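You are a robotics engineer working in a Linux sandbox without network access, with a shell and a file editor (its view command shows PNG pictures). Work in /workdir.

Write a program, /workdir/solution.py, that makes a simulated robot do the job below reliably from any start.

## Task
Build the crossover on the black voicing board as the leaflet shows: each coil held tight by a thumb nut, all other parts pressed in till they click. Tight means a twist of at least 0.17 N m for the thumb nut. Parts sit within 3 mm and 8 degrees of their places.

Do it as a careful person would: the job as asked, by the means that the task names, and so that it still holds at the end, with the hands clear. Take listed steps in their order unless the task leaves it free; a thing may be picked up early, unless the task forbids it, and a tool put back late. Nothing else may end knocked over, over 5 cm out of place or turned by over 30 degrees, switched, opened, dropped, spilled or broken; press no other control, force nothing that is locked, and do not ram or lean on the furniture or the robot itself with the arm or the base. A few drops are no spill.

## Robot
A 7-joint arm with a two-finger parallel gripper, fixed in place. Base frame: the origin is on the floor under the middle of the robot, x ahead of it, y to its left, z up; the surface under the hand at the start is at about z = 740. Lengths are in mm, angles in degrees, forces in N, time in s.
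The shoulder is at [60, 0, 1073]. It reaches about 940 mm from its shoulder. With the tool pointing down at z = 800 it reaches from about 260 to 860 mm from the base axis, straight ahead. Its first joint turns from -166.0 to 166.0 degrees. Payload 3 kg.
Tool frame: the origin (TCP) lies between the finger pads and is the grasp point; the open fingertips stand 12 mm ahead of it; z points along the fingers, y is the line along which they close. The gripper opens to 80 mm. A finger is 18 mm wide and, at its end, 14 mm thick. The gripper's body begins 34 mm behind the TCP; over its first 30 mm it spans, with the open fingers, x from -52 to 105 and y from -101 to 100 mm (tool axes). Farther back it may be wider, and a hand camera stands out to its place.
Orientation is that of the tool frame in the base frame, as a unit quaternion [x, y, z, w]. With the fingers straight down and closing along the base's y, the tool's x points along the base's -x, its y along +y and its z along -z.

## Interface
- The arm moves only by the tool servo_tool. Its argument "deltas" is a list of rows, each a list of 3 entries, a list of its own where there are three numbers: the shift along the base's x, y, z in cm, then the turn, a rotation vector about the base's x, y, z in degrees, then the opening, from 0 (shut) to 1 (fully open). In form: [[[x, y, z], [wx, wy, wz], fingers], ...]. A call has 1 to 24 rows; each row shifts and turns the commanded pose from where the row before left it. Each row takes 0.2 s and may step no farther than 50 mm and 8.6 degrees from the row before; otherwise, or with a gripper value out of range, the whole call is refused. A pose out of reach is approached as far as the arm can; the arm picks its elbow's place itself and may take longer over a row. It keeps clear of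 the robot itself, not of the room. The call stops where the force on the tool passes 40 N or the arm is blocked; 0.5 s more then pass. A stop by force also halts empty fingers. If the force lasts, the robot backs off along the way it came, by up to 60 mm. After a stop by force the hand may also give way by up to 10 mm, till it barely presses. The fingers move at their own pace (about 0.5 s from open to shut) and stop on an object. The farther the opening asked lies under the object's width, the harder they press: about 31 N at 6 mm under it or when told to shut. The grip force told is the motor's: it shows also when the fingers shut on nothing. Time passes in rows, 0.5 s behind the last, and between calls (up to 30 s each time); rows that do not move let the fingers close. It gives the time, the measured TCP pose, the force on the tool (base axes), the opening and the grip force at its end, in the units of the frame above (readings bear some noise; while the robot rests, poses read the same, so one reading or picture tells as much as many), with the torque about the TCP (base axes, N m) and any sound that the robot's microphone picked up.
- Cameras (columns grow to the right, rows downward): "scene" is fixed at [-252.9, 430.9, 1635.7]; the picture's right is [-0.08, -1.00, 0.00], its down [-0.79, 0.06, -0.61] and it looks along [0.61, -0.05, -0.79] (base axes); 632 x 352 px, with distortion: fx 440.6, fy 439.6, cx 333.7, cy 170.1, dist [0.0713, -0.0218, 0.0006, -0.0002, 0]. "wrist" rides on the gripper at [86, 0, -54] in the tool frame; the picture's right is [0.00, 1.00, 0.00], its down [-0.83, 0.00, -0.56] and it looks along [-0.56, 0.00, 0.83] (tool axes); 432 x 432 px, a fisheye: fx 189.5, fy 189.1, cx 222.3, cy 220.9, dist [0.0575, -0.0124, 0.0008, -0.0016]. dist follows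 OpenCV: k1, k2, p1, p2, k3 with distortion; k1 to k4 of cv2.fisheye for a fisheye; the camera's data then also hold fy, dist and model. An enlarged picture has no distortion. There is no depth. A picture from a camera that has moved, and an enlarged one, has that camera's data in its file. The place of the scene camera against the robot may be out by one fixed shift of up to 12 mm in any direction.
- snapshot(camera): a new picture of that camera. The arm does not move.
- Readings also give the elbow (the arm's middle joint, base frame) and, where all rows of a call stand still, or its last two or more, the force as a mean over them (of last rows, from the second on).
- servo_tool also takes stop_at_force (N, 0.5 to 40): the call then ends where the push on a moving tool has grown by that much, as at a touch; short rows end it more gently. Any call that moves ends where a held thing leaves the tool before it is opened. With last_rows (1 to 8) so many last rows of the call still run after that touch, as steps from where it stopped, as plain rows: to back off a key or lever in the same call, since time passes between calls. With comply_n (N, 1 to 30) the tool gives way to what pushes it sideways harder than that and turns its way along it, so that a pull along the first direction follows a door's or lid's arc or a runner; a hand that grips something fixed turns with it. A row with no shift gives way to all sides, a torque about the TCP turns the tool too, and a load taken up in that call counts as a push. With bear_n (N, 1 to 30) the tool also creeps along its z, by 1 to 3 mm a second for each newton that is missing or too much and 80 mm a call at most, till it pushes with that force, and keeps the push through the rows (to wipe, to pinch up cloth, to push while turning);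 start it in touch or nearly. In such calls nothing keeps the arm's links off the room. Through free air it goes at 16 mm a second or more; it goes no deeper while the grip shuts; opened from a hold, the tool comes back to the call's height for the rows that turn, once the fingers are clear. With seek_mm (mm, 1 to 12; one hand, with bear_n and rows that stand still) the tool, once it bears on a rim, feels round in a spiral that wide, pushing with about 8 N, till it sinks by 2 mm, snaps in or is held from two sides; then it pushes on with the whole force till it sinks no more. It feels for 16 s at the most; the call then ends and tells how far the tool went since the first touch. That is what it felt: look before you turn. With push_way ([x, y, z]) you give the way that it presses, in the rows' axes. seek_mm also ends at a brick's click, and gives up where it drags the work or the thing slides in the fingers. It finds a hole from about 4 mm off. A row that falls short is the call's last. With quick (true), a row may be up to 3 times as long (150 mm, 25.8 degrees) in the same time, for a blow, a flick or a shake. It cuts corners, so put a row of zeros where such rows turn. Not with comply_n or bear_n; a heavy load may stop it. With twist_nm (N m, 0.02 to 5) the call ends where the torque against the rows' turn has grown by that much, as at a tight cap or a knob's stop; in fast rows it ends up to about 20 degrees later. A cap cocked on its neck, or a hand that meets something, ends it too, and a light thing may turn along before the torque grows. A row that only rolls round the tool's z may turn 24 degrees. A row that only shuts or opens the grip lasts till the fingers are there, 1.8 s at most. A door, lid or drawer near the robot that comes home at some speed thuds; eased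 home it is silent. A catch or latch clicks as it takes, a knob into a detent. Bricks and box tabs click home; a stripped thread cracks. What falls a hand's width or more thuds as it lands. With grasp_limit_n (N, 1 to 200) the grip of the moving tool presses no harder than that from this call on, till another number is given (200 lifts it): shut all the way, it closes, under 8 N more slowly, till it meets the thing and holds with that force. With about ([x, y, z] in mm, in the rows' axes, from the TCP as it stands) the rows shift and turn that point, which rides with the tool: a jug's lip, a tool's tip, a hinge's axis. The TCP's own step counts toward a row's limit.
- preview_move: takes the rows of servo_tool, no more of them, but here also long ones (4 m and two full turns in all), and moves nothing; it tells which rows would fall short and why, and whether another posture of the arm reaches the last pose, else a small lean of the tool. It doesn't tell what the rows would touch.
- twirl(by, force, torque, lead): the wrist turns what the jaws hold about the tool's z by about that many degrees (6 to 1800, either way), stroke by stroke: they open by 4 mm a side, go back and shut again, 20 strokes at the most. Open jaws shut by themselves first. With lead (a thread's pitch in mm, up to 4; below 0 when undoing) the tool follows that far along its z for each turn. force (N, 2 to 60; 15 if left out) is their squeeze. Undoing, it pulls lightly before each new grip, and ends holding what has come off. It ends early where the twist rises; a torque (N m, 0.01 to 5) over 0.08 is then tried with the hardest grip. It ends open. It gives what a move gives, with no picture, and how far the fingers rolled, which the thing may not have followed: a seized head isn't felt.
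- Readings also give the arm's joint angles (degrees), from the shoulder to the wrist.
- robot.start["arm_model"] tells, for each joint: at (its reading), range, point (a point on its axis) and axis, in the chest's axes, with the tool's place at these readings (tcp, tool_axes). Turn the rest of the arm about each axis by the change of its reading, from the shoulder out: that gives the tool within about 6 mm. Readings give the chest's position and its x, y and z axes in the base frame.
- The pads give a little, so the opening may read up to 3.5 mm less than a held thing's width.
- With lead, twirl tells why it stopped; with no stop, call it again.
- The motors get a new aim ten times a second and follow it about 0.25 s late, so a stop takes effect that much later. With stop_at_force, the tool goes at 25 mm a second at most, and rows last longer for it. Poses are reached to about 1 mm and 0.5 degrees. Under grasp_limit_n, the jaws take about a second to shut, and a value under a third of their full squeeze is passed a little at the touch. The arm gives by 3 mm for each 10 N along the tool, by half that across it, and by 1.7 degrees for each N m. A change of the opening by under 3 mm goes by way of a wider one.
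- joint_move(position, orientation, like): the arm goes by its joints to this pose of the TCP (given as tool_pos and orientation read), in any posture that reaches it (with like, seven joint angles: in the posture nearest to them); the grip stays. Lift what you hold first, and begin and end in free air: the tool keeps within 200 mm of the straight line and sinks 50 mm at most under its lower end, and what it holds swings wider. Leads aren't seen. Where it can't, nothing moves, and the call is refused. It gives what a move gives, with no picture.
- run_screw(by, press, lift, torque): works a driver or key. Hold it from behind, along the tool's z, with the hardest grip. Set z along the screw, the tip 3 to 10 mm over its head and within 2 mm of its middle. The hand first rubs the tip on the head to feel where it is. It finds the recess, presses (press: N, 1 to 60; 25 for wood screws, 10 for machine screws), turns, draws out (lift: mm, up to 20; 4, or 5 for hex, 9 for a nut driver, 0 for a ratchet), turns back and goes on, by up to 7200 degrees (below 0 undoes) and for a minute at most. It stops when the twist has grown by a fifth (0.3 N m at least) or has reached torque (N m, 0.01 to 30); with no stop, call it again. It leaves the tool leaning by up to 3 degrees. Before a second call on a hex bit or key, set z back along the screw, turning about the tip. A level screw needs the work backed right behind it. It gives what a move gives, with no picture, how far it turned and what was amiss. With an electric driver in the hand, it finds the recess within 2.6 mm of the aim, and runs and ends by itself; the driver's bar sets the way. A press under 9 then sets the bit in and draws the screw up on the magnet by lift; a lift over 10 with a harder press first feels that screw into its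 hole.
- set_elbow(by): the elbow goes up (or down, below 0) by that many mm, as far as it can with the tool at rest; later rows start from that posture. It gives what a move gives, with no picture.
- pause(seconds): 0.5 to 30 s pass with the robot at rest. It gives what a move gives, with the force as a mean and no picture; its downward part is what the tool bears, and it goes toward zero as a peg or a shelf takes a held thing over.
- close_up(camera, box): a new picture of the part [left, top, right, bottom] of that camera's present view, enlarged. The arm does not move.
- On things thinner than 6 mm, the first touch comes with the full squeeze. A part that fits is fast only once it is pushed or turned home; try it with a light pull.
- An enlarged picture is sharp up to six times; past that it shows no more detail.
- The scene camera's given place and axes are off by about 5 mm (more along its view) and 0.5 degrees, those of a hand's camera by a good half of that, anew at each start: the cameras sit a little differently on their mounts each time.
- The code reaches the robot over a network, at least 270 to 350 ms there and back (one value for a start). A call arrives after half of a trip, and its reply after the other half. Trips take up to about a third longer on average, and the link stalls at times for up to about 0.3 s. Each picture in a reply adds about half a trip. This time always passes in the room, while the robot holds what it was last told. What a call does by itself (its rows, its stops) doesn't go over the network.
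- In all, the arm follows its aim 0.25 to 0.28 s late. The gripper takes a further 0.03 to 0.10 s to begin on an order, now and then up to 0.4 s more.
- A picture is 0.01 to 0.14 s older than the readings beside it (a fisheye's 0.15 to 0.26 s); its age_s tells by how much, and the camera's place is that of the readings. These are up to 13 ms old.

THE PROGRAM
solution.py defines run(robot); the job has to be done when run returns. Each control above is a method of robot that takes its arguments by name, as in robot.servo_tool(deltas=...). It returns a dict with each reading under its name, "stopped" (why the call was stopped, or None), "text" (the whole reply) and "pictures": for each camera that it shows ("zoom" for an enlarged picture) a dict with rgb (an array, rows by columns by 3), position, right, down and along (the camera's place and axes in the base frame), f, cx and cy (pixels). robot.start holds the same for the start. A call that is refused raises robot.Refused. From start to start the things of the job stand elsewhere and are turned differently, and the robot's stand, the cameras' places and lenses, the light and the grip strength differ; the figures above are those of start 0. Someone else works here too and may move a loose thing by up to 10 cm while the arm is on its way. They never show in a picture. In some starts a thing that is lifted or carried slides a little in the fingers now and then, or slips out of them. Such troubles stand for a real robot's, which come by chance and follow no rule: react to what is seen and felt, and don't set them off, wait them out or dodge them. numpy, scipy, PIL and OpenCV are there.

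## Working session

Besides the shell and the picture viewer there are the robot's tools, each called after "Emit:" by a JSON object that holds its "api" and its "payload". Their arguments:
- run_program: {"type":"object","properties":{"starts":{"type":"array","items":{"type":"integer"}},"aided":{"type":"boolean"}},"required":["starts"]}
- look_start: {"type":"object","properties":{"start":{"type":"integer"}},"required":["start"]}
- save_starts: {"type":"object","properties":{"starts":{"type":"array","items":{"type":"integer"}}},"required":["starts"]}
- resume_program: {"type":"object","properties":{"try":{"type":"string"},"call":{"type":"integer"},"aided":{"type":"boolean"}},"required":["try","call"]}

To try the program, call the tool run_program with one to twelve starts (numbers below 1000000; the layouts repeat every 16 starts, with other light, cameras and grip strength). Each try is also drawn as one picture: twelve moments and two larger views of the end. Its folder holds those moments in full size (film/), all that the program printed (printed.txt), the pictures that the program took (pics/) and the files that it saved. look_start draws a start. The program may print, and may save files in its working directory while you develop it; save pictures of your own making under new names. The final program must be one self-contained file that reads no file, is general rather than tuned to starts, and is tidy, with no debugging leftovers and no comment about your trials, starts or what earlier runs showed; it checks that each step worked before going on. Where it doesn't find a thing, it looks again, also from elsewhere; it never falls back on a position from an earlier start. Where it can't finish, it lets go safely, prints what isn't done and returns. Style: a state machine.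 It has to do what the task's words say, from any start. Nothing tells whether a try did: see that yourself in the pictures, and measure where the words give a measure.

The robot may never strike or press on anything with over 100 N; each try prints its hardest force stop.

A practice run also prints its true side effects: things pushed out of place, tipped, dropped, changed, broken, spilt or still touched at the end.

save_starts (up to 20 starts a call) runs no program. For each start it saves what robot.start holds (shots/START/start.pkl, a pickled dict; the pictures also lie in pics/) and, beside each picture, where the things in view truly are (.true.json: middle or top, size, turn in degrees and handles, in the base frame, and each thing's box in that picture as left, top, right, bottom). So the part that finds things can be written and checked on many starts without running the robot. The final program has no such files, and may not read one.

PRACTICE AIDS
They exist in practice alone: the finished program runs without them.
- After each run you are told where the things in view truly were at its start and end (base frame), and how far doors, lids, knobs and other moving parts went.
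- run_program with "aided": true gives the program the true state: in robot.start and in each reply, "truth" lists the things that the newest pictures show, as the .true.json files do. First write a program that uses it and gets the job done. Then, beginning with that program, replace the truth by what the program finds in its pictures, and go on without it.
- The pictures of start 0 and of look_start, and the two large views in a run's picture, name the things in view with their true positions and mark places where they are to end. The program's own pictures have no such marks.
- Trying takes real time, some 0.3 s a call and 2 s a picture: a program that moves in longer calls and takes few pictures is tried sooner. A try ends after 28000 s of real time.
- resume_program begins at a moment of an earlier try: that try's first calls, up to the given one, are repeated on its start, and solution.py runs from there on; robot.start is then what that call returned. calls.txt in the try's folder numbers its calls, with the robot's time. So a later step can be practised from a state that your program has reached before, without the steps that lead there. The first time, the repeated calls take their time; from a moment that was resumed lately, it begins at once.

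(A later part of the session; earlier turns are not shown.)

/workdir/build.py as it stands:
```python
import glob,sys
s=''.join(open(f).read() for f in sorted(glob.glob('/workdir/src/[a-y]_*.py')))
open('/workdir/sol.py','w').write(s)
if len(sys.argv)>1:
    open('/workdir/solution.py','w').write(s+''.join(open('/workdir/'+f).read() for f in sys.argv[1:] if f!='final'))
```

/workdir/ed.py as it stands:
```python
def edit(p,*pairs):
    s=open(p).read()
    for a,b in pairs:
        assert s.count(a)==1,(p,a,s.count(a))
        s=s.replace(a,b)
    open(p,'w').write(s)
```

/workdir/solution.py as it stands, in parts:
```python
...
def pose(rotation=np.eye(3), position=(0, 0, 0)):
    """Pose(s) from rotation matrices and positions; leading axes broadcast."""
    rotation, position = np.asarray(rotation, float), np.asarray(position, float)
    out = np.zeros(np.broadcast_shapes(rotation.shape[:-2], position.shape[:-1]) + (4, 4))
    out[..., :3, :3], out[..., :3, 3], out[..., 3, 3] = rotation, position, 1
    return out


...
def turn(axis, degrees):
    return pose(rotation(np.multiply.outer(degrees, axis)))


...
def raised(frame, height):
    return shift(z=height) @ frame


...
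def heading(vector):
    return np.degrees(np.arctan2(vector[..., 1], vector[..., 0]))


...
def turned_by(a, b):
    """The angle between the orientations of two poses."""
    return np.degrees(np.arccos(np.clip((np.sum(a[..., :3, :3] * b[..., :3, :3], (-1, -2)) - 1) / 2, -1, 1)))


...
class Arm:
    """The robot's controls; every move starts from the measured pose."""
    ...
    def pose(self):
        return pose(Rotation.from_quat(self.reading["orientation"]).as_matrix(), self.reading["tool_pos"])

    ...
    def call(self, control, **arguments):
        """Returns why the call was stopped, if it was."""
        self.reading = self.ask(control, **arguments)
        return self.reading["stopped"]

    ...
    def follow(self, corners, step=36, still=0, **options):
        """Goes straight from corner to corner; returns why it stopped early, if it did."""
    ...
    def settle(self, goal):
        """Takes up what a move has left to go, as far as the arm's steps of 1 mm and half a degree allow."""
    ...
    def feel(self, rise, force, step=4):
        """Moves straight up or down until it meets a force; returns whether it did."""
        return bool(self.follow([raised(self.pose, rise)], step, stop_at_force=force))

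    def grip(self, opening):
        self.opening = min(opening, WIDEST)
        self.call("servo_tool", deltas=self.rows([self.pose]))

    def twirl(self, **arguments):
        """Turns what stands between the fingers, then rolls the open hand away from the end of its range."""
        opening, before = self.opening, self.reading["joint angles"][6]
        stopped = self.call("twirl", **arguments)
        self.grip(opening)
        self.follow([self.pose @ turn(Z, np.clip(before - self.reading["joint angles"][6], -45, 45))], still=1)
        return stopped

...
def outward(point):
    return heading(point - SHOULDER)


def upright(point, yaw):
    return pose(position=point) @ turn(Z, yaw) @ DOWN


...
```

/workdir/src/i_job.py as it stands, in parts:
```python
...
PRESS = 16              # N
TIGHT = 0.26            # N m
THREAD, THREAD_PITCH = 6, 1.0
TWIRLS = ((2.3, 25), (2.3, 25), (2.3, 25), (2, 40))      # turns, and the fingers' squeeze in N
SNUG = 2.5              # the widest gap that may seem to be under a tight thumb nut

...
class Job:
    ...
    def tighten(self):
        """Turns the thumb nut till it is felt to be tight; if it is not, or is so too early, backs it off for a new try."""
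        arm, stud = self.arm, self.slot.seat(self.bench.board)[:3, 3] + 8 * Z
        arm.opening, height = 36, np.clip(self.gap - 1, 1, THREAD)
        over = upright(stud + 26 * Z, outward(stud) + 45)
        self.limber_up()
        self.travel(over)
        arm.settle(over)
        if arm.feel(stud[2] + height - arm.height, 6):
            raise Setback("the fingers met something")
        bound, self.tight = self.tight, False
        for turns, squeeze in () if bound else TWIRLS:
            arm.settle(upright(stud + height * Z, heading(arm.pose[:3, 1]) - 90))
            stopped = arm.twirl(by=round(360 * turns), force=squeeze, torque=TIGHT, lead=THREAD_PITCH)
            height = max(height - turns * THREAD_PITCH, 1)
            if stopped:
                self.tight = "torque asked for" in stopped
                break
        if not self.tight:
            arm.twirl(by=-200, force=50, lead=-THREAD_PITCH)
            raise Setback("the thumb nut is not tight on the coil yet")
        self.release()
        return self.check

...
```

View /workdir/tmp/ends_035.png

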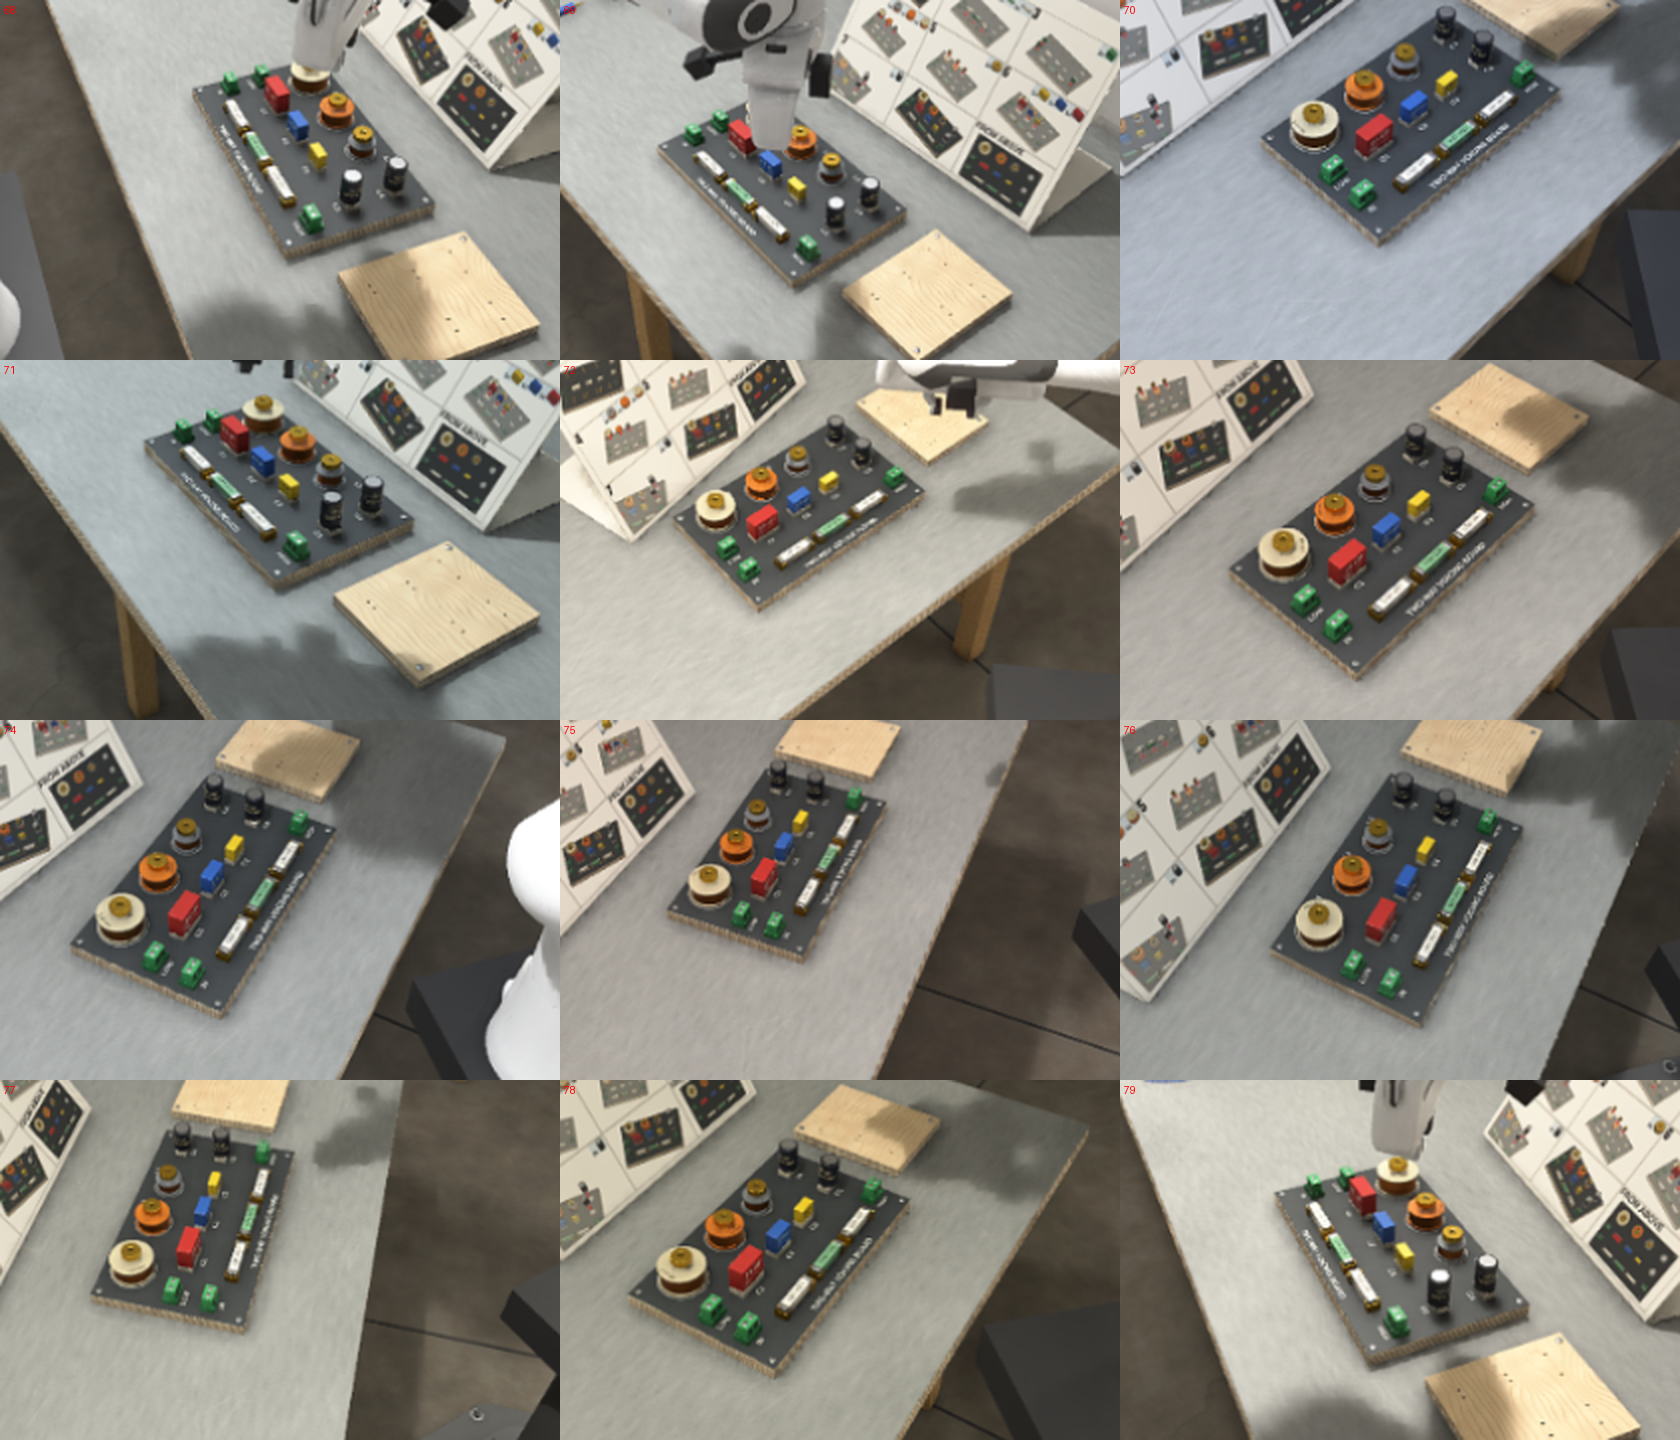

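```bash
cd /workdir && cp tmp/final_034.py solution.py && cat >> solution.py <<'E'


def run(robot):
    arm = Arm(robot)
    for c in np.array([(585, 223, 791), (585, 140, 787), (585, 70, 784)], float):
        arm.opening = 36
        yaw = outward(c) + 45
        arm.follow([raised(arm.pose, max(880 - arm.height, 0)), upright(c * (1, 1, 0) + 880 * Z, yaw), upright(c + 27 * Z, yaw)], still=2)
        arm.settle(upright(c + 27 * Z, yaw))
        arm.feel(-25, 6)
        arm.settle(upright(c + 2 * Z, yaw))
        zero = robot.pause(seconds=1)["ft_torque"][2]
        arm.grip(0)
        start, out = arm.pose, []
        for i in range(8):
            arm.call("servo_tool", deltas=[[[0, 0, 0], [0, 0, -0.8], 0]] + [[[0, 0, 0], [0, 0, 0], 0]] * 2)
            twist = arm.reading["ft_torque"][2] - zero
            out.append((round(float(turned_by(start, arm.pose)), 1), round(twist, 2)))
            if abs(twist) > 0.19:
                break
        print(c, "width", arm.width, "hand turn deg, twist N m:", out)
        arm.grip(36)
        arm.follow([raised(arm.pose, 40)], step=9, still=1)
    arm.follow([raised(arm.pose, 150)], still=1)
E
tail -2 runs/035_start68/calls.txt
```

```text
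680 2097.1 s servo_tool
681 2100.8 s servo_tool
```

Emit:
{"api": "resume_program", "payload": {"try": "035_start68", "call": 681}}

```text
start 68: the program crashed; ended at 2110 s after 4 calls; force stops 0; side effects: xo coil big is still touched; picture: runs/036_start68/film.png
truly, at the start (base frame, mm): cream coil middle [545.0, 447.0, 753.0], turned 102.0 degrees; orange coil middle [659.0, 322.0, 751.0], turned 97.0 degrees; grey coil middle [585.0, 349.0, 749.0], turned -80.0 degrees; white resistor middle [410.0, 456.0, 746.0], turned -125.0 degrees; green resistor middle [333.0, 17.0, 746.0], turned -52.0 degrees; white resistor middle [362.0, 100.0, 746.0], turned -100.0 degrees; terminal block middle [438.0, -155.0, 752.0], turned 62.0 degrees; terminal block middle [683.0, -107.0, 752.0], turned -145.0 degrees; terminal block middle [408.0, -232.0, 752.0], turned -13.0 degrees; thumb nut middle [450.0, 291.0, 747.0], turned 106.0 degrees; thumb nut middle [491.0, 374.0, 747.0], turned 1.0 degrees; thumb nut middle [329.0, 200.0, 747.0], turned 67.0 degrees; red capacitor middle [600.0, -128.0, 767.0], turned -90.0 degrees; blue capacitor middle [600.0, -198.0, 764.0], turned -90.0 degrees; yellow capacitor middle [547.0, -196.0, 762.0], turned -90.0 degrees; round capacitor middle [487.0, -203.0, 767.0], turned 86.0 degrees
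truly, at the end (base frame, mm): cream coil middle [586.0, 223.0, 771.0], turned 161.0 degrees; orange coil middle [585.0, 141.0, 769.0], turned -113.0 degrees; grey coil middle [585.0, 69.0, 767.0], turned -79.0 degrees; white resistor middle [457.0, 43.0, 769.0], turned -90.0 degrees; green resistor middle [457.0, 113.0, 769.0], turned -90.0 degrees; white resistor middle [457.0, 183.0, 769.0], turned -90.0 degrees; terminal block middle [469.0, -21.0, 770.0], turned 90.0 degrees; terminal block middle [523.0, 251.0, 770.0], turned 90.0 degrees; terminal block middle [475.0, 251.0, 770.0], turned 90.0 degrees; thumb nut middle [585.0, 70.0, 784.0], turned -100.0 degrees; thumb nut middle [585.0, 223.0, 791.0], turned -105.0 degrees; thumb nut middle [585.0, 140.0, 787.0], turned 14.0 degrees; red capacitor middle [519.0, 190.0, 779.0], turned -90.0 degrees; blue capacitor middle [519.0, 123.0, 776.0], turned -90.0 degrees; yellow capacitor middle [519.0, 65.0, 774.0], turned -90.0 degrees; round capacitor middle [587.0, -7.0, 782.0], turned 90.0 degrees
Traceback (most recent call last):
  File "solution.py", line 1858, in run
    arm.settle(upright(c + 2 * Z, yaw))
    ~~~~~~~~~~^^^^^^^^^^^^^^^^^^^^^^^^^
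  File "solution.py", line 1072, in settle
    raise Setback("the hand met something")
<run_path>.Setback: the hand met something
```

```bash
cd /workdir && sed -i 's/arm.feel(-25, 6)$/arm.feel(-18, 6)/; s/arm.settle(upright(c + 2 \* Z, yaw))/arm.settle(upright(c + 9 * Z, yaw))/' solution.py && tail -22 solution.py | grep -n -E "feel|settle"
```

```text
7:        arm.settle(upright(c + 27 * Z, yaw))
8:        arm.feel(-18, 6)
9:        arm.settle(upright(c + 9 * Z, yaw))
```

Emit:
{"api": "resume_program", "payload": {"try": "035_start68", "call": 681}}

```text
start 68: the program ran to its end; ended at 2185 s after 51 calls; force stops 0; side effects: none; picture: runs/037_start68/film.png
truly, at the start (base frame, mm): cream coil middle [545.0, 447.0, 753.0], turned 102.0 degrees; orange coil middle [659.0, 322.0, 751.0], turned 97.0 degrees; grey coil middle [585.0, 349.0, 749.0], turned -80.0 degrees; white resistor middle [410.0, 456.0, 746.0], turned -125.0 degrees; green resistor middle [333.0, 17.0, 746.0], turned -52.0 degrees; white resistor middle [362.0, 100.0, 746.0], turned -100.0 degrees; terminal block middle [438.0, -155.0, 752.0], turned 62.0 degrees; terminal block middle [683.0, -107.0, 752.0], turned -145.0 degrees; terminal block middle [408.0, -232.0, 752.0], turned -13.0 degrees; thumb nut middle [450.0, 291.0, 747.0], turned 106.0 degrees; thumb nut middle [491.0, 374.0, 747.0], turned 1.0 degrees; thumb nut middle [329.0, 200.0, 747.0], turned 67.0 degrees; red capacitor middle [600.0, -128.0, 767.0], turned -90.0 degrees; blue capacitor middle [600.0, -198.0, 764.0], turned -90.0 degrees; yellow capacitor middle [547.0, -196.0, 762.0], turned -90.0 degrees; round capacitor middle [487.0, -203.0, 767.0], turned 86.0 degrees
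truly, at the end (base frame, mm): cream coil middle [586.0, 223.0, 771.0], turned 161.0 degrees; orange coil middle [585.0, 141.0, 769.0], turned -113.0 degrees; grey coil middle [585.0, 69.0, 767.0], turned -79.0 degrees; white resistor middle [457.0, 43.0, 769.0], turned -90.0 degrees; green resistor middle [457.0, 113.0, 769.0], turned -90.0 degrees; white resistor middle [457.0, 183.0, 769.0], turned -90.0 degrees; terminal block middle [469.0, -21.0, 770.0], turned 90.0 degrees; terminal block middle [523.0, 251.0, 770.0], turned 90.0 degrees; terminal block middle [475.0, 251.0, 770.0], turned 90.0 degrees; thumb nut middle [585.0, 70.0, 784.0], turned -100.0 degrees; thumb nut middle [585.0, 223.0, 791.0], turned -105.0 degrees; thumb nut middle [585.0, 140.0, 787.0], turned 13.0 degrees; red capacitor middle [519.0, 190.0, 779.0], turned -90.0 degrees; blue capacitor middle [519.0, 123.0, 776.0], turned -90.0 degrees; yellow capacitor middle [519.0, 65.0, 774.0], turned -90.0 degrees; round capacitor middle [587.0, -7.0, 782.0], turned 90.0 degrees
[585. 223. 791.] width 23.9 hand turn deg, twist N m: [(0.3, 0.02), (1.3, 0.04), (2.1, 0.01), (2.9, 0.0), (3.7, -0.07), (4.5, 0.04), (5.3, 0.02), (6.0, 0.04)]
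[585. 140. 787.] width 23.9 hand turn deg, twist N m: [(0.5, 0.12), (1.4, 0.13), (2.4, 0.14), (3.1, 0.17), (4.1, 0.16), (4.7, 0.25)]
[585.  70. 784.] width 24.2 hand turn deg, twist N m: [(0.8, 0.12), (1.6, 0.09), (2.6, 0.17), (3.4, 0.05), (4.1, 0.08), (4.9, 0.07), (5.5, 0.06), (6.6, 0.04)]
```

```bash
cd /workdir && cp solution.py tmp/probe_twist.py && cp tmp/final_034.py solution.py && md5sum solution.py runs/035_start79/solution.py
```

```text
ca0023e123c7ac13374f4200f921386b  solution.py
ca0023e123c7ac13374f4200f921386b  runs/035_start79/solution.py
```

```bash
cd /workdir && cp tmp/final_034.py solution.py && cat >> solution.py <<'E'


def run(robot):
    arm = Arm(robot)

    def nut_yaw(c):
        truth = robot.snapshot(camera="wrist")["truth"]
        return [t["yaw"] for t in truth if t["name"] == "thumb nut" and np.linalg.norm(t["centre"] - c) < 5]

    for c in np.array([(585, 223, 791), (585, 140, 787), (585, 70, 784)], float):
        arm.opening = 36
        yaw = outward(c) + 60
        arm.follow([raised(arm.pose, max(880 - arm.height, 0)), upright(c * (1, 1, 0) + 880 * Z, yaw), upright(c + 27 * Z, yaw)], still=2)
        arm.settle(upright(c + 27 * Z, yaw))
        print(c, "nut yaw before", nut_yaw(c))
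        arm.feel(-18, 6)
        arm.settle(upright(c + 9 * Z, yaw))
        zero = robot.pause(seconds=1)["ft_torque"][2]
        arm.grip(0)
        start = arm.pose
        print("  gripped: twist", round(arm.reading["ft_torque"][2] - zero, 2), "grip", arm.reading["grasp_force"])
        stopped = arm.call("servo_tool", deltas=[[[0, 0, 0], [0, 0, -2], 0]] * 20, twist_nm=0.19)
        print("  hand turn", round(float(turned_by(start, arm.pose)), 1), "twist", round(arm.reading["ft_torque"][2] - zero, 2), stopped)
        arm.grip(36)
        arm.follow([raised(arm.pose, 30)], step=9, still=1)
        print("  nut yaw after", nut_yaw(c))
    arm.follow([raised(arm.pose, 150)], still=1)
E
```

```text
(no output)
```

Emit:
{"api": "resume_program", "payload": {"try": "035_start68", "call": 681, "aided": true}}

```text
start 68: the program ran to its end; ended at 2162 s after 37 calls; force stops 0; side effects: none; picture: runs/038_start68/film.png
truly, at the start (base frame, mm): cream coil middle [545.0, 447.0, 753.0], turned 102.0 degrees; orange coil middle [659.0, 322.0, 751.0], turned 97.0 degrees; grey coil middle [585.0, 349.0, 749.0], turned -80.0 degrees; white resistor middle [410.0, 456.0, 746.0], turned -125.0 degrees; green resistor middle [333.0, 17.0, 746.0], turned -52.0 degrees; white resistor middle [362.0, 100.0, 746.0], turned -100.0 degrees; terminal block middle [438.0, -155.0, 752.0], turned 62.0 degrees; terminal block middle [683.0, -107.0, 752.0], turned -145.0 degrees; terminal block middle [408.0, -232.0, 752.0], turned -13.0 degrees; thumb nut middle [450.0, 291.0, 747.0], turned 106.0 degrees; thumb nut middle [491.0, 374.0, 747.0], turned 1.0 degrees; thumb nut middle [329.0, 200.0, 747.0], turned 67.0 degrees; red capacitor middle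 [600.0, -128.0, 767.0], turned -90.0 degrees; blue capacitor middle [600.0, -198.0, 764.0], turned -90.0 degrees; yellow capacitor middle [547.0, -196.0, 762.0], turned -90.0 degrees; round capacitor middle [487.0, -203.0, 767.0], turned 86.0 degrees
truly, at the end (base frame, mm): cream coil middle [586.0, 223.0, 771.0], turned 161.0 degrees; orange coil middle [585.0, 141.0, 769.0], turned -113.0 degrees; grey coil middle [585.0, 69.0, 767.0], turned -79.0 degrees; white resistor middle [457.0, 43.0, 769.0], turned -90.0 degrees; green resistor middle [457.0, 113.0, 769.0], turned -90.0 degrees; white resistor middle [457.0, 183.0, 769.0], turned -90.0 degrees; terminal block middle [469.0, -21.0, 770.0], turned 90.0 degrees; terminal block middle [523.0, 251.0, 770.0], turned 90.0 degrees; terminal block middle [475.0, 251.0, 770.0], turned 90.0 degrees; thumb nut middle [585.0, 70.0, 784.0], turned -100.0 degrees; thumb nut middle [585.0, 223.0, 791.0], turned -105.0 degrees; thumb nut middle [585.0, 140.0, 787.0], turned 14.0 degrees; red capacitor middle [519.0, 190.0, 779.0], turned -90.0 degrees; blue capacitor middle [519.0, 123.0, 776.0], turned -90.0 degrees; yellow capacitor middle [519.0, 65.0, 774.0], turned -90.0 degrees; round capacitor middle [587.0, -7.0, 782.0], turned 90.0 degrees
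[585. 223. 791.] nut yaw before [-105.0]
  gripped: twist 0.04 grip 20.3
  hand turn 24.4 twist -0.05 stopped in row 14: the torque grew by the amount asked; the commanded pose is now the measured one
  nut yaw after [-105.0]
[585. 140. 787.] nut yaw before [14.0]
  gripped: twist 0.06 grip 20.4
  hand turn 16.5 twist -0.14 stopped in row 10: the torque grew by the amount asked; the commanded pose is now the measured one
  nut yaw after [14.0]
[585.  70. 784.] nut yaw before [-100.0]
  gripped: twist -0.03 grip 19.8
  hand turn 3.4 twist -0.02 stopped in row 3: the torque grew by the amount asked; the commanded pose is now the measured one
  nut yaw after [-100.0]
```

```bash
cd /workdir && cp solution.py tmp/probe_twist.py && cp tmp/final_034.py solution.py && md5sum solution.py
```

```text
ca0023e123c7ac13374f4200f921386b  solution.py
```

```bash
cd /workdir && cp tmp/final_034.py solution.py && cat >> solution.py <<'E'


def run(robot):
    arm = Arm(robot)

    def nut_yaw(c):
        truth = robot.snapshot(camera="wrist")["truth"]
        return [t["yaw"] for t in truth if t["name"] == "thumb nut" and np.linalg.norm(t["centre"] - c) < 5]

    for c in np.array([(585, 223, 791), (585, 140, 787), (585, 70, 784)], float):
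        arm.opening = 36
        yaw = outward(c) + 45
        arm.follow([raised(arm.pose, max(880 - arm.height, 0)), upright(c * (1, 1, 0) + 880 * Z, yaw), upright(c + 27 * Z, yaw)], still=2)
        arm.settle(upright(c + 27 * Z, yaw))
        print(c, "nut yaw before", nut_yaw(c))
        arm.feel(-18, 6)
        for torque in (0.17, 0.21, 0.26, 0.32, 0.4):
            arm.settle(upright(c + 9 * Z, heading(arm.pose[:3, 1]) - 90))
            stopped = arm.twirl(by=120, force=40, torque=torque, lead=1.0)
            print("  ", torque, "rolled", arm.reading.get("fingers rolled"), "yaw", nut_yaw(c), (stopped or "")[:110])
        arm.follow([raised(arm.pose, 30)], step=9, still=1)
    arm.follow([raised(arm.pose, 150)], still=1)
E
```

```text
(no output)
```

Emit:
{"api": "resume_program", "payload": {"try": "035_start68", "call": 681, "aided": true}}

```text
start 68: the program ran to its end; ended at 2413 s after 84 calls; force stops 0; side effects: none; picture: runs/039_start68/film.png
truly, at the start (base frame, mm): cream coil middle [545.0, 447.0, 753.0], turned 102.0 degrees; orange coil middle [659.0, 322.0, 751.0], turned 97.0 degrees; grey coil middle [585.0, 349.0, 749.0], turned -80.0 degrees; white resistor middle [410.0, 456.0, 746.0], turned -125.0 degrees; green resistor middle [333.0, 17.0, 746.0], turned -52.0 degrees; white resistor middle [362.0, 100.0, 746.0], turned -100.0 degrees; terminal block middle [438.0, -155.0, 752.0], turned 62.0 degrees; terminal block middle [683.0, -107.0, 752.0], turned -145.0 degrees; terminal block middle [408.0, -232.0, 752.0], turned -13.0 degrees; thumb nut middle [450.0, 291.0, 747.0], turned 106.0 degrees; thumb nut middle [491.0, 374.0, 747.0], turned 1.0 degrees; thumb nut middle [329.0, 200.0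, 747.0], turned 67.0 degrees; red capacitor middle [600.0, -128.0, 767.0], turned -90.0 degrees; blue capacitor middle [600.0, -198.0, 764.0], turned -90.0 degrees; yellow capacitor middle [547.0, -196.0, 762.0], turned -90.0 degrees; round capacitor middle [487.0, -203.0, 767.0], turned 86.0 degrees
truly, at the end (base frame, mm): cream coil middle [586.0, 223.0, 771.0], turned 161.0 degrees; orange coil middle [585.0, 141.0, 769.0], turned -113.0 degrees; grey coil middle [585.0, 69.0, 767.0], turned -79.0 degrees; white resistor middle [457.0, 43.0, 769.0], turned -90.0 degrees; green resistor middle [457.0, 113.0, 769.0], turned -90.0 degrees; white resistor middle [457.0, 183.0, 769.0], turned -90.0 degrees; terminal block middle [469.0, -21.0, 770.0], turned 90.0 degrees; terminal block middle [523.0, 251.0, 770.0], turned 90.0 degrees; terminal block middle [475.0, 251.0, 770.0], turned 90.0 degrees; thumb nut middle [585.0, 70.0, 784.0], turned -102.0 degrees; thumb nut middle [585.0, 223.0, 791.0], turned -110.0 degrees; thumb nut middle [585.0, 140.0, 787.0], turned 11.0 degrees; red capacitor middle [519.0, 190.0, 779.0], turned -90.0 degrees; blue capacitor middle [519.0, 123.0, 776.0], turned -90.0 degrees; yellow capacitor middle [519.0, 65.0, 774.0], turned -90.0 degrees; round capacitor middle [587.0, -7.0, 782.0], turned 90.0 degrees
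[585. 223. 791.] nut yaw before [-105.0]
   0.17 rolled None yaw [-106.0] the twist at the wrist rose to the torque asked for
   0.21 rolled None yaw [-108.0] the twist at the wrist rose to the torque asked for
   0.26 rolled None yaw [-108.0] 
   0.32 rolled None yaw [-109.0] 
   0.4 rolled None yaw [-110.0] 
[585. 140. 787.] nut yaw before [14.0]
   0.17 rolled None yaw [14.0] the twist at the wrist rose to the torque asked for
   0.21 rolled None yaw [13.0] the twist at the wrist rose to the torque asked for
   0.26 rolled None yaw [12.0] the twist at the wrist rose to the torque asked for
   0.32 rolled None yaw [12.0] 
   0.4 rolled None yaw [11.0] 
[585.  70. 784.] nut yaw before [-100.0]
   0.17 rolled None yaw [-100.0] the twist at the wrist rose to the torque asked for
   0.21 rolled None yaw [-100.0] the twist at the wrist rose to the torque asked for
   0.26 rolled None yaw [-101.0] 
   0.32 rolled None yaw [-101.0] 
   0.4 rolled None yaw [-102.0]
```

```bash
cd /workdir && cp solution.py tmp/probe_twist.py && cp tmp/final_034.py solution.py && md5sum solution.py
```

```text
ca0023e123c7ac13374f4200f921386b  solution.py
```

```bash
cd /workdir && grep -rhoE "grasp_force[^0-9]{1,4}[0-9.]+" runs/*/printed.txt runs/*/log.txt 2>/dev/null | grep -oE "[0-9.]+$" | awk '$1>10{printf "%d\n",$1+0.5}' | sort -n | uniq -c | tr '\n' ';'; echo; ls *.md notes* 2>/dev/null; grep -l -i "crack" runs/*/printed.txt runs/*/log.txt 2>/dev/null | head
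for s in 034_start{56..67} 035_start{68..79}; do echo -n "${s##*start}:$(grep -c twirl runs/$s/calls.txt) "; done; echo
cp tmp/final_034.py solution.py && cat >> solution.py <<'E'


def run(robot):
    arm = Arm(robot)

    def nut_yaw(c):
        truth = robot.snapshot(camera="wrist")["truth"]
        return [t["yaw"] for t in truth if t["name"] == "thumb nut" and np.linalg.norm(t["centre"] - c) < 5]

    for c in np.array([(585, 223, 791)], float):
        arm.opening = 36
        yaw = outward(c) + 45
        arm.follow([raised(arm.pose, max(880 - arm.height, 0)), upright(c * (1, 1, 0) + 880 * Z, yaw), upright(c + 27 * Z, yaw)], still=2)
        arm.settle(upright(c + 27 * Z, yaw))
        print(c, "nut yaw before", nut_yaw(c))
        arm.feel(-18, 6)
        arm.settle(upright(c + 9 * Z, yaw))
        zero = np.mean([robot.pause(seconds=1)["ft_torque"][2] for _ in range(4)])
        arm.opening = 0
        arm.call("servo_tool", deltas=[[[0, 0, 0], [0, 0, 0], 0]] * 8, grasp_limit_n=200)
        print("grip", arm.reading["grasp_force"], "zero", zero)
        for way, count in ((2, 8), (-2, 12)):
            for _ in range(count):
                arm.call("servo_tool", deltas=[[[0, 0, 0], [0, 0, way], 0]] * 5)
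                print("  ", way * 5, "twist", round(arm.reading["ft_torque"][2] - zero, 2), "F", arm.reading["contact_force"], "nut", nut_yaw(c))
        arm.grip(36)
        stopped = arm.call("twirl", by=120, force=25, torque=0.26, lead=1.0)
        print(arm.reading["text"][:60], {k: v for k, v in arm.reading.items() if "roll" in k or "twist" in k or "turn" in k}, nut_yaw(c))
        arm.follow([raised(arm.pose, 30)], step=9, still=1)
    arm.follow([raised(arm.pose, 150)], still=1)
E
```

```text
      1 16;      4 31;
56:15 57:10 58:10 59:11 60:9 61:9 62:11 63:9 64:10 65:9 66:10 67:12 68:14 69:10 70:10 71:9 72:9 73:10 74:9 75:9 76:9 77:9 78:10 79:9 
```

Emit:
{"api": "resume_program", "payload": {"try": "035_start68", "call": 681, "aided": true}}

```text
start 68: the program ran to its end; ended at 2187 s after 55 calls; force stops 0; side effects: none; picture: runs/040_start68/film.png
truly, at the start (base frame, mm): cream coil middle [545.0, 447.0, 753.0], turned 102.0 degrees; orange coil middle [659.0, 322.0, 751.0], turned 97.0 degrees; grey coil middle [585.0, 349.0, 749.0], turned -80.0 degrees; white resistor middle [410.0, 456.0, 746.0], turned -125.0 degrees; green resistor middle [333.0, 17.0, 746.0], turned -52.0 degrees; white resistor middle [362.0, 100.0, 746.0], turned -100.0 degrees; terminal block middle [438.0, -155.0, 752.0], turned 62.0 degrees; terminal block middle [683.0, -107.0, 752.0], turned -145.0 degrees; terminal block middle [408.0, -232.0, 752.0], turned -13.0 degrees; thumb nut middle [450.0, 291.0, 747.0], turned 106.0 degrees; thumb nut middle [491.0, 374.0, 747.0], turned 1.0 degrees; thumb nut middle [329.0, 200.0, 747.0], turned 67.0 degrees; red capacitor middle [600.0, -128.0, 767.0], turned -90.0 degrees; blue capacitor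 middle [600.0, -198.0, 764.0], turned -90.0 degrees; yellow capacitor middle [547.0, -196.0, 762.0], turned -90.0 degrees; round capacitor middle [487.0, -203.0, 767.0], turned 86.0 degrees
truly, at the end (base frame, mm): cream coil middle [586.0, 223.0, 771.0], turned 161.0 degrees; orange coil middle [585.0, 141.0, 769.0], turned -113.0 degrees; grey coil middle [585.0, 69.0, 767.0], turned -79.0 degrees; white resistor middle [457.0, 43.0, 769.0], turned -90.0 degrees; green resistor middle [457.0, 113.0, 769.0], turned -90.0 degrees; white resistor middle [457.0, 183.0, 769.0], turned -90.0 degrees; terminal block middle [469.0, -21.0, 770.0], turned 90.0 degrees; terminal block middle [523.0, 251.0, 770.0], turned 90.0 degrees; terminal block middle [475.0, 251.0, 770.0], turned 90.0 degrees; thumb nut middle [585.0, 70.0, 784.0], turned -100.0 degrees; thumb nut middle [585.0, 223.0, 791.0], turned -108.0 degrees; thumb nut middle [585.0, 140.0, 787.0], turned 14.0 degrees; red capacitor middle [519.0, 190.0, 779.0], turned -90.0 degrees; blue capacitor middle [519.0, 123.0, 776.0], turned -90.0 degrees; yellow capacitor middle [519.0, 65.0, 774.0], turned -90.0 degrees; round capacitor middle [587.0, -7.0, 782.0], turned 90.0 degrees
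[585. 223. 791.] nut yaw before [-105.0]
grip 19.7 zero -0.025
   10 twist -0.02 F [-0.3, 0.0, -0.1] nut [-104.0]
   10 twist 0.1 F [0.0, 0.7, 0.4] nut [-104.0]
   10 twist -0.15 F [1.8, -3.1, 0.8] nut [-98.0]
   10 twist -0.05 F [1.6, -2.6, -0.4] nut [-88.0]
   10 twist -0.03 F [4.7, -0.7, 0.7] nut [-78.0]
   10 twist -0.02 F [3.3, -1.0, 0.5] nut [-68.0]
   10 twist -0.0 F [4.9, -1.8, -0.1] nut [-58.0]
   10 twist -0.0 F [4.6, 0.4, 0.0] nut [-48.0]
   -10 twist 0.04 F [4.1, -1.2, -0.2] nut [-58.0]
   -10 twist -0.02 F [3.2, -2.3, -0.7] nut [-67.0]
   -10 twist 0.04 F [3.1, -1.4, 0.4] nut [-77.0]
   -10 twist 0.12 F [3.5, -0.9, -0.4] nut [-87.0]
   -10 twist 0.16 F [0.6, -1.0, -0.1] nut [-96.0]
   -10 twist 0.2 F [-0.1, -0.6, -0.1] nut [-104.0]
   -10 twist 0.18 F [0.4, -0.3, 0.3] nut [-106.0]
   -10 twist 0.08 F [-0.7, -0.8, -0.5] nut [-106.0]
   -10 twist 0.18 F [0.4, -0.1, 0.3] nut [-107.0]
   -10 twist 0.18 F [-0.9, 0.6, -0.1] nut [-107.0]
   -10 twist 0.06 F [0.5, 0.9, -0.3] nut [-107.0]
   -10 twist 0.18 F [0.4, -0.2, 0.7] nut [-107.0]
time_s: 2181.7
tool_pos: [585.1, 222.4, 799.8]
orientation:  {'fingers rolled': 120.0} [-108.0]
```

```bash
cd /workdir && cp solution.py tmp/probe_twist.py && cp tmp/final_034.py solution.py && md5sum solution.py
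```

```text
ca0023e123c7ac13374f4200f921386b  solution.py
```

```bash
cd /workdir; grep -rE "grasp_force[^0-9]{1,4}1[56]" runs/*/printed.txt | cut -c1-120 | head -2; grep -h -E "twirl|check " runs/031_start4[4-7]/log.txt | cut -c1-170 | head -40
```

```text
    check 46 0.67 -0.5 TRUE [ 0.2 -0.1  0.3] yaw 114 tilt 0
    check 51 0.64 1.0 TRUE [-0.7 -0.2  0.3] yaw -117 tilt 0
    check 56 0.53 0.5 TRUE [-0.   1.1 -0.2] yaw -160 tilt 0
    check 61 0.61 5.5 TRUE [-0.5  0.6  6.3] yaw -12 tilt 0
      twirl 720 720.0 [ 0.67 -0.17 10.74]  TRUE [-0.5  0.6  4.3] yaw 54 tilt 0 
      twirl 720 720.0 [0.67 0.63 9.54]  TRUE [-0.5  0.6  2.3] yaw 60 tilt 0 
      twirl 720 720.0 [0.67 0.43 7.84]  TRUE [-0.5  0.6  0.3] yaw 61 tilt 0 
      twirl 720 429.0 [0.37 0.43 8.44]  TRUE [-0.5  0.6  0.3] yaw 23 tilt 0 
      twirl 720 51.0 [0.47 0.33 8.84]  TRUE [-0.5  0.6  0.3] yaw 22 tilt 0 the twist at the wrist rose to the torque asked for
    check 62 0.57 -0.5 TRUE [-0.5  0.6  0.3] yaw -38 tilt 0
    check 67 0.62 4.5 TRUE [-0.   0.5  6.3] yaw 106 tilt 0
      twirl 720 720.0 [0.82 0.26 9.14]  TRUE [-0.   0.5  4.3] yaw 167 tilt 0 
      twirl 720 720.0 [0.22 0.46 7.94]  TRUE [-0.   0.5  2.3] yaw 167 tilt 0 
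      twirl 720 720.0 [0.22 0.36 7.64]  TRUE [-0.   0.5  0.3] yaw 163 tilt 0 
      twirl 720 528.0 [0.52 0.06 8.24]  TRUE [-0.   0.5  0.3] yaw 137 tilt 0 
      twirl 720 69.0 [0.82 0.36 8.14]  TRUE [-0.   0.5  0.3] yaw 136 tilt 0 the twist at the wrist rose to the torque asked for
    check 68 0.64 -1.5 TRUE [-0.   0.5  0.3] yaw 76 tilt 0
    check 73 0.68 5.0 TRUE [-0.   1.1  6.3] yaw -155 tilt 0
      twirl 720 720.0 [ 0.27 -0.49 10.34]  TRUE [-0.   1.1  4.3] yaw -125 tilt 0 
      twirl 720 720.0 [0.07 0.41 8.54]  TRUE [-0.   1.1  2.3] yaw -124 tilt 0 
      twirl 720 720.0 [0.47 0.31 6.14]  TRUE [-0.   1.1  0.3] yaw -118 tilt 0 
      twirl 720 21.0 [0.27 0.51 9.24]  TRUE [-0.   1.1  0.3] yaw -147 tilt 0 the twist at the wrist rose to the torque asked for
    check 74 0.67 0.5 TRUE [-0.   1.1  0.3] yaw -177 tilt 0
    check 46 0.68 0.0 TRUE [ 0.4 -0.   0.4] yaw 69 tilt 0
    check 51 0.64 0.5 TRUE [0.1 0.7 0.4] yaw -131 tilt 0
    check 56 0.49 0.5 TRUE [ 0.1 -1.4 -0.1] yaw 36 tilt 0
    check 61 0.62 6.0 TRUE [ 0.4 -0.   6.4] yaw -168 tilt 0
      twirl 720 720.0 [ 0.09  0.34 10.74]  TRUE [ 0.4 -0.   4.4] yaw -112 tilt 0 
      twirl 720 720.0 [-0.41 -0.06  8.94]  TRUE [ 0.4 -0.   2.4] yaw -113 tilt 0 
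      twirl 720 720.0 [0.19 0.24 8.04]  TRUE [ 0.4 -0.   0.4] yaw -113 tilt 0 
      twirl 720 720.0 [-1.21  0.24  8.94]  TRUE [ 0.4 -0.   0.4] yaw -135 tilt 0 
      twirl 720 173.0 [-0.71  0.14  9.24]  TRUE [ 0.4 -0.   0.4] yaw -136 tilt 0 the twist at the wrist rose to the torque asked for
    check 62 0.60 -1.0 TRUE [ 0.4 -0.   0.4] yaw 164 tilt 0
    check 67 0.61 4.5 TRUE [-0.6 -0.   6.4] yaw -107 tilt 0
      twirl 720 720.0 [ 0.5   0.22 11.24]  TRUE [-0.6 -0.   4.4] yaw -77 tilt 0 
      twirl 720 720.0 [-0.    0.32  7.94]  TRUE [-0.6 -0.   2.4] yaw -76 tilt 0 
      twirl 720 720.0 [0.2  0.52 7.74]  TRUE [-0.6 -0.   0.4] yaw -75 tilt 0 
      twirl 720 720.0 [0.4  1.52 8.54]  TRUE [-0.6 -0.   0.4] yaw -104 tilt 0 
      twirl 720 720.0 [-0.2  -0.08  9.44]  TRUE [-0.6 -0.   0.4] yaw -106 tilt 0 
    check 68 0.64 1.0 TRUE [-0.6 -0.   0.4] yaw -136 tilt 0
```

```bash
cd /workdir && cp tmp/final_034.py solution.py && cat >> solution.py <<'E'


def run(robot):
    arm = Arm(robot)

    def nut_yaw(c):
        truth = robot.snapshot(camera="wrist")["truth"]
        return [t["yaw"] for t in truth if t["name"] == "thumb nut" and np.linalg.norm(t["centre"] - c) < 5]

    c = np.array((585., 223, 791))
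    arm.opening = 36
    yaw = outward(c) + 45
    arm.follow([raised(arm.pose, max(880 - arm.height, 0)), upright(c * (1, 1, 0) + 880 * Z, yaw), upright(c + 27 * Z, yaw)], still=2)
    arm.settle(upright(c + 27 * Z, yaw))
    arm.feel(-18, 6)
    for torque, by in ((0.12, 200), (0.16, 200), (0.2, 200), (0.2, 200), (0.22, 300), (0.22, 300), (0.26, 400), (0.26, 400)):
        arm.settle(upright(c + 9 * Z, heading(arm.pose[:3, 1]) - 90))
        arm.twirl(by=-110, force=50, lead=-1.0)
        before = nut_yaw(c)
        arm.settle(upright(c + 9 * Z, heading(arm.pose[:3, 1]) - 90))
        opening, j7 = arm.opening, arm.reading["joint angles"][6]
        stopped = arm.call("twirl", by=by, force=25, torque=torque, lead=1.0)
        rolled = arm.reading["fingers rolled"]
        arm.grip(opening)
        arm.follow([arm.pose @ turn(Z, np.clip(j7 - arm.reading["joint angles"][6], -45, 45))], still=1)
        print("  asked", torque, before, "->", nut_yaw(c), "rolled", rolled, (stopped or "")[:110])
    arm.follow([raised(arm.pose, 30), raised(arm.pose, 150)], step=9, still=1)
E
```

```text
(no output)
```

Emit:
{"api": "resume_program", "payload": {"try": "035_start68", "call": 681, "aided": true}}

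```text
start 68: the program ran to its end; ended at 2496 s after 80 calls; force stops 0; side effects: none; picture: runs/041_start68/film.png
truly, at the start (base frame, mm): cream coil middle [545.0, 447.0, 753.0], turned 102.0 degrees; orange coil middle [659.0, 322.0, 751.0], turned 97.0 degrees; grey coil middle [585.0, 349.0, 749.0], turned -80.0 degrees; white resistor middle [410.0, 456.0, 746.0], turned -125.0 degrees; green resistor middle [333.0, 17.0, 746.0], turned -52.0 degrees; white resistor middle [362.0, 100.0, 746.0], turned -100.0 degrees; terminal block middle [438.0, -155.0, 752.0], turned 62.0 degrees; terminal block middle [683.0, -107.0, 752.0], turned -145.0 degrees; terminal block middle [408.0, -232.0, 752.0], turned -13.0 degrees; thumb nut middle [450.0, 291.0, 747.0], turned 106.0 degrees; thumb nut middle [491.0, 374.0, 747.0], turned 1.0 degrees; thumb nut middle [329.0, 200.0, 747.0], turned 67.0 degrees; red capacitor middle [600.0, -128.0, 767.0], turned -90.0 degrees; blue capacitor middle [600.0, -198.0, 764.0], turned -90.0 degrees; yellow capacitor middle [547.0, -196.0, 762.0], turned -90.0 degrees; round capacitor middle [487.0, -203.0, 767.0], turned 86.0 degrees
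truly, at the end (base frame, mm): cream coil middle [586.0, 223.0, 771.0], turned 161.0 degrees; orange coil middle [585.0, 141.0, 769.0], turned -113.0 degrees; grey coil middle [585.0, 69.0, 767.0], turned -79.0 degrees; white resistor middle [457.0, 43.0, 769.0], turned -90.0 degrees; green resistor middle [457.0, 113.0, 769.0], turned -90.0 degrees; white resistor middle [457.0, 183.0, 769.0], turned -90.0 degrees; terminal block middle [469.0, -21.0, 770.0], turned 90.0 degrees; terminal block middle [523.0, 251.0, 770.0], turned 90.0 degrees; terminal block middle [475.0, 251.0, 770.0], turned 90.0 degrees; thumb nut middle [585.0, 70.0, 784.0], turned -100.0 degrees; thumb nut middle [585.0, 223.0, 791.0], turned -110.0 degrees; thumb nut middle [585.0, 140.0, 787.0], turned 14.0 degrees; red capacitor middle [519.0, 190.0, 779.0], turned -90.0 degrees; blue capacitor middle [519.0, 123.0, 776.0], turned -90.0 degrees; yellow capacitor middle [519.0, 65.0, 774.0], turned -90.0 degrees; round capacitor middle [587.0, -7.0, 782.0], turned 90.0 degrees
  asked 0.12 [-18.0] -> [-98.0] rolled 85.0 the twist at the wrist rose to the torque asked for
  asked 0.16 [12.0] -> [-103.0] rolled 108.0 the twist at the wrist rose to the torque asked for
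  asked 0.2 [-8.0] -> [-104.0] rolled 85.0 the twist at the wrist rose to the torque asked for
  asked 0.2 [-10.0] -> [-104.0] rolled 85.0 the twist at the wrist rose to the torque asked for
  asked 0.22 [-10.0] -> [-106.0] rolled 86.0 the twist at the wrist rose to the torque asked for
  asked 0.22 [-13.0] -> [-107.0] rolled 87.0 the twist at the wrist rose to the torque asked for
  asked 0.26 [-14.0] -> [-109.0] rolled 400.0 
  asked 0.26 [-4.0] -> [-110.0] rolled 400.0
```

```bash
cd /workdir && cp solution.py tmp/probe_twist.py && cp tmp/final_034.py solution.py && md5sum solution.py
```

```text
ca0023e123c7ac13374f4200f921386b  solution.py
```

```bash
cd /workdir && python3 - <<'E'
from ed import edit
edit('src/i_job.py',
("TIGHT = 0.26            # N m\n", ""),
("TWIRLS = ((2.3, 25), (2.3, 25), (2.3, 25), (2, 40))      # turns, and the fingers' squeeze in N\n",
 "# Turns, squeeze (N) and twist (N m). Every twist counts as tight; the lower ones are for fingers that slide early.\n"
 "TWIRLS = ((2.3, 25, 0.24), (2.3, 25, 0.24), (2.3, 25, 0.24), (1.5, 40, 0.21), (1, 40, 0.19))\n"),
("for turns, squeeze in () if bound else TWIRLS:", "for turns, squeeze, twist in () if bound else TWIRLS:"),
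("torque=TIGHT", "torque=twist"))
E
grep -n "TIGHT" src/*.py; python3 build.py final && cp solution.py tmp/final_042.py && diff tmp/final_034.py tmp/final_042.py; md5sum solution.py; python3 build.py shim.py
```

```text
1373d1372
< TIGHT = 0.26            # N m
1375c1374,1375
< TWIRLS = ((2.3, 25), (2.3, 25), (2.3, 25), (2, 40))      # turns, and the fingers' squeeze in N
---
> # Turns, squeeze (N) and twist (N m). Every twist counts as tight; the lower ones are for fingers that slide early.
> TWIRLS = ((2.3, 25, 0.24), (2.3, 25, 0.24), (2.3, 25, 0.24), (1.5, 40, 0.21), (1, 40, 0.19))
1755c1755
<         for turns, squeeze in () if bound else TWIRLS:
---
>         for turns, squeeze, twist in () if bound else TWIRLS:
1757c1757
<             stopped = arm.twirl(by=round(360 * turns), force=squeeze, torque=TIGHT, lead=THREAD_PITCH)
---
>             stopped = arm.twirl(by=round(360 * turns), force=squeeze, torque=twist, lead=THREAD_PITCH)
bc219ea20c34cf8c824c583119aa8207  solution.py
```

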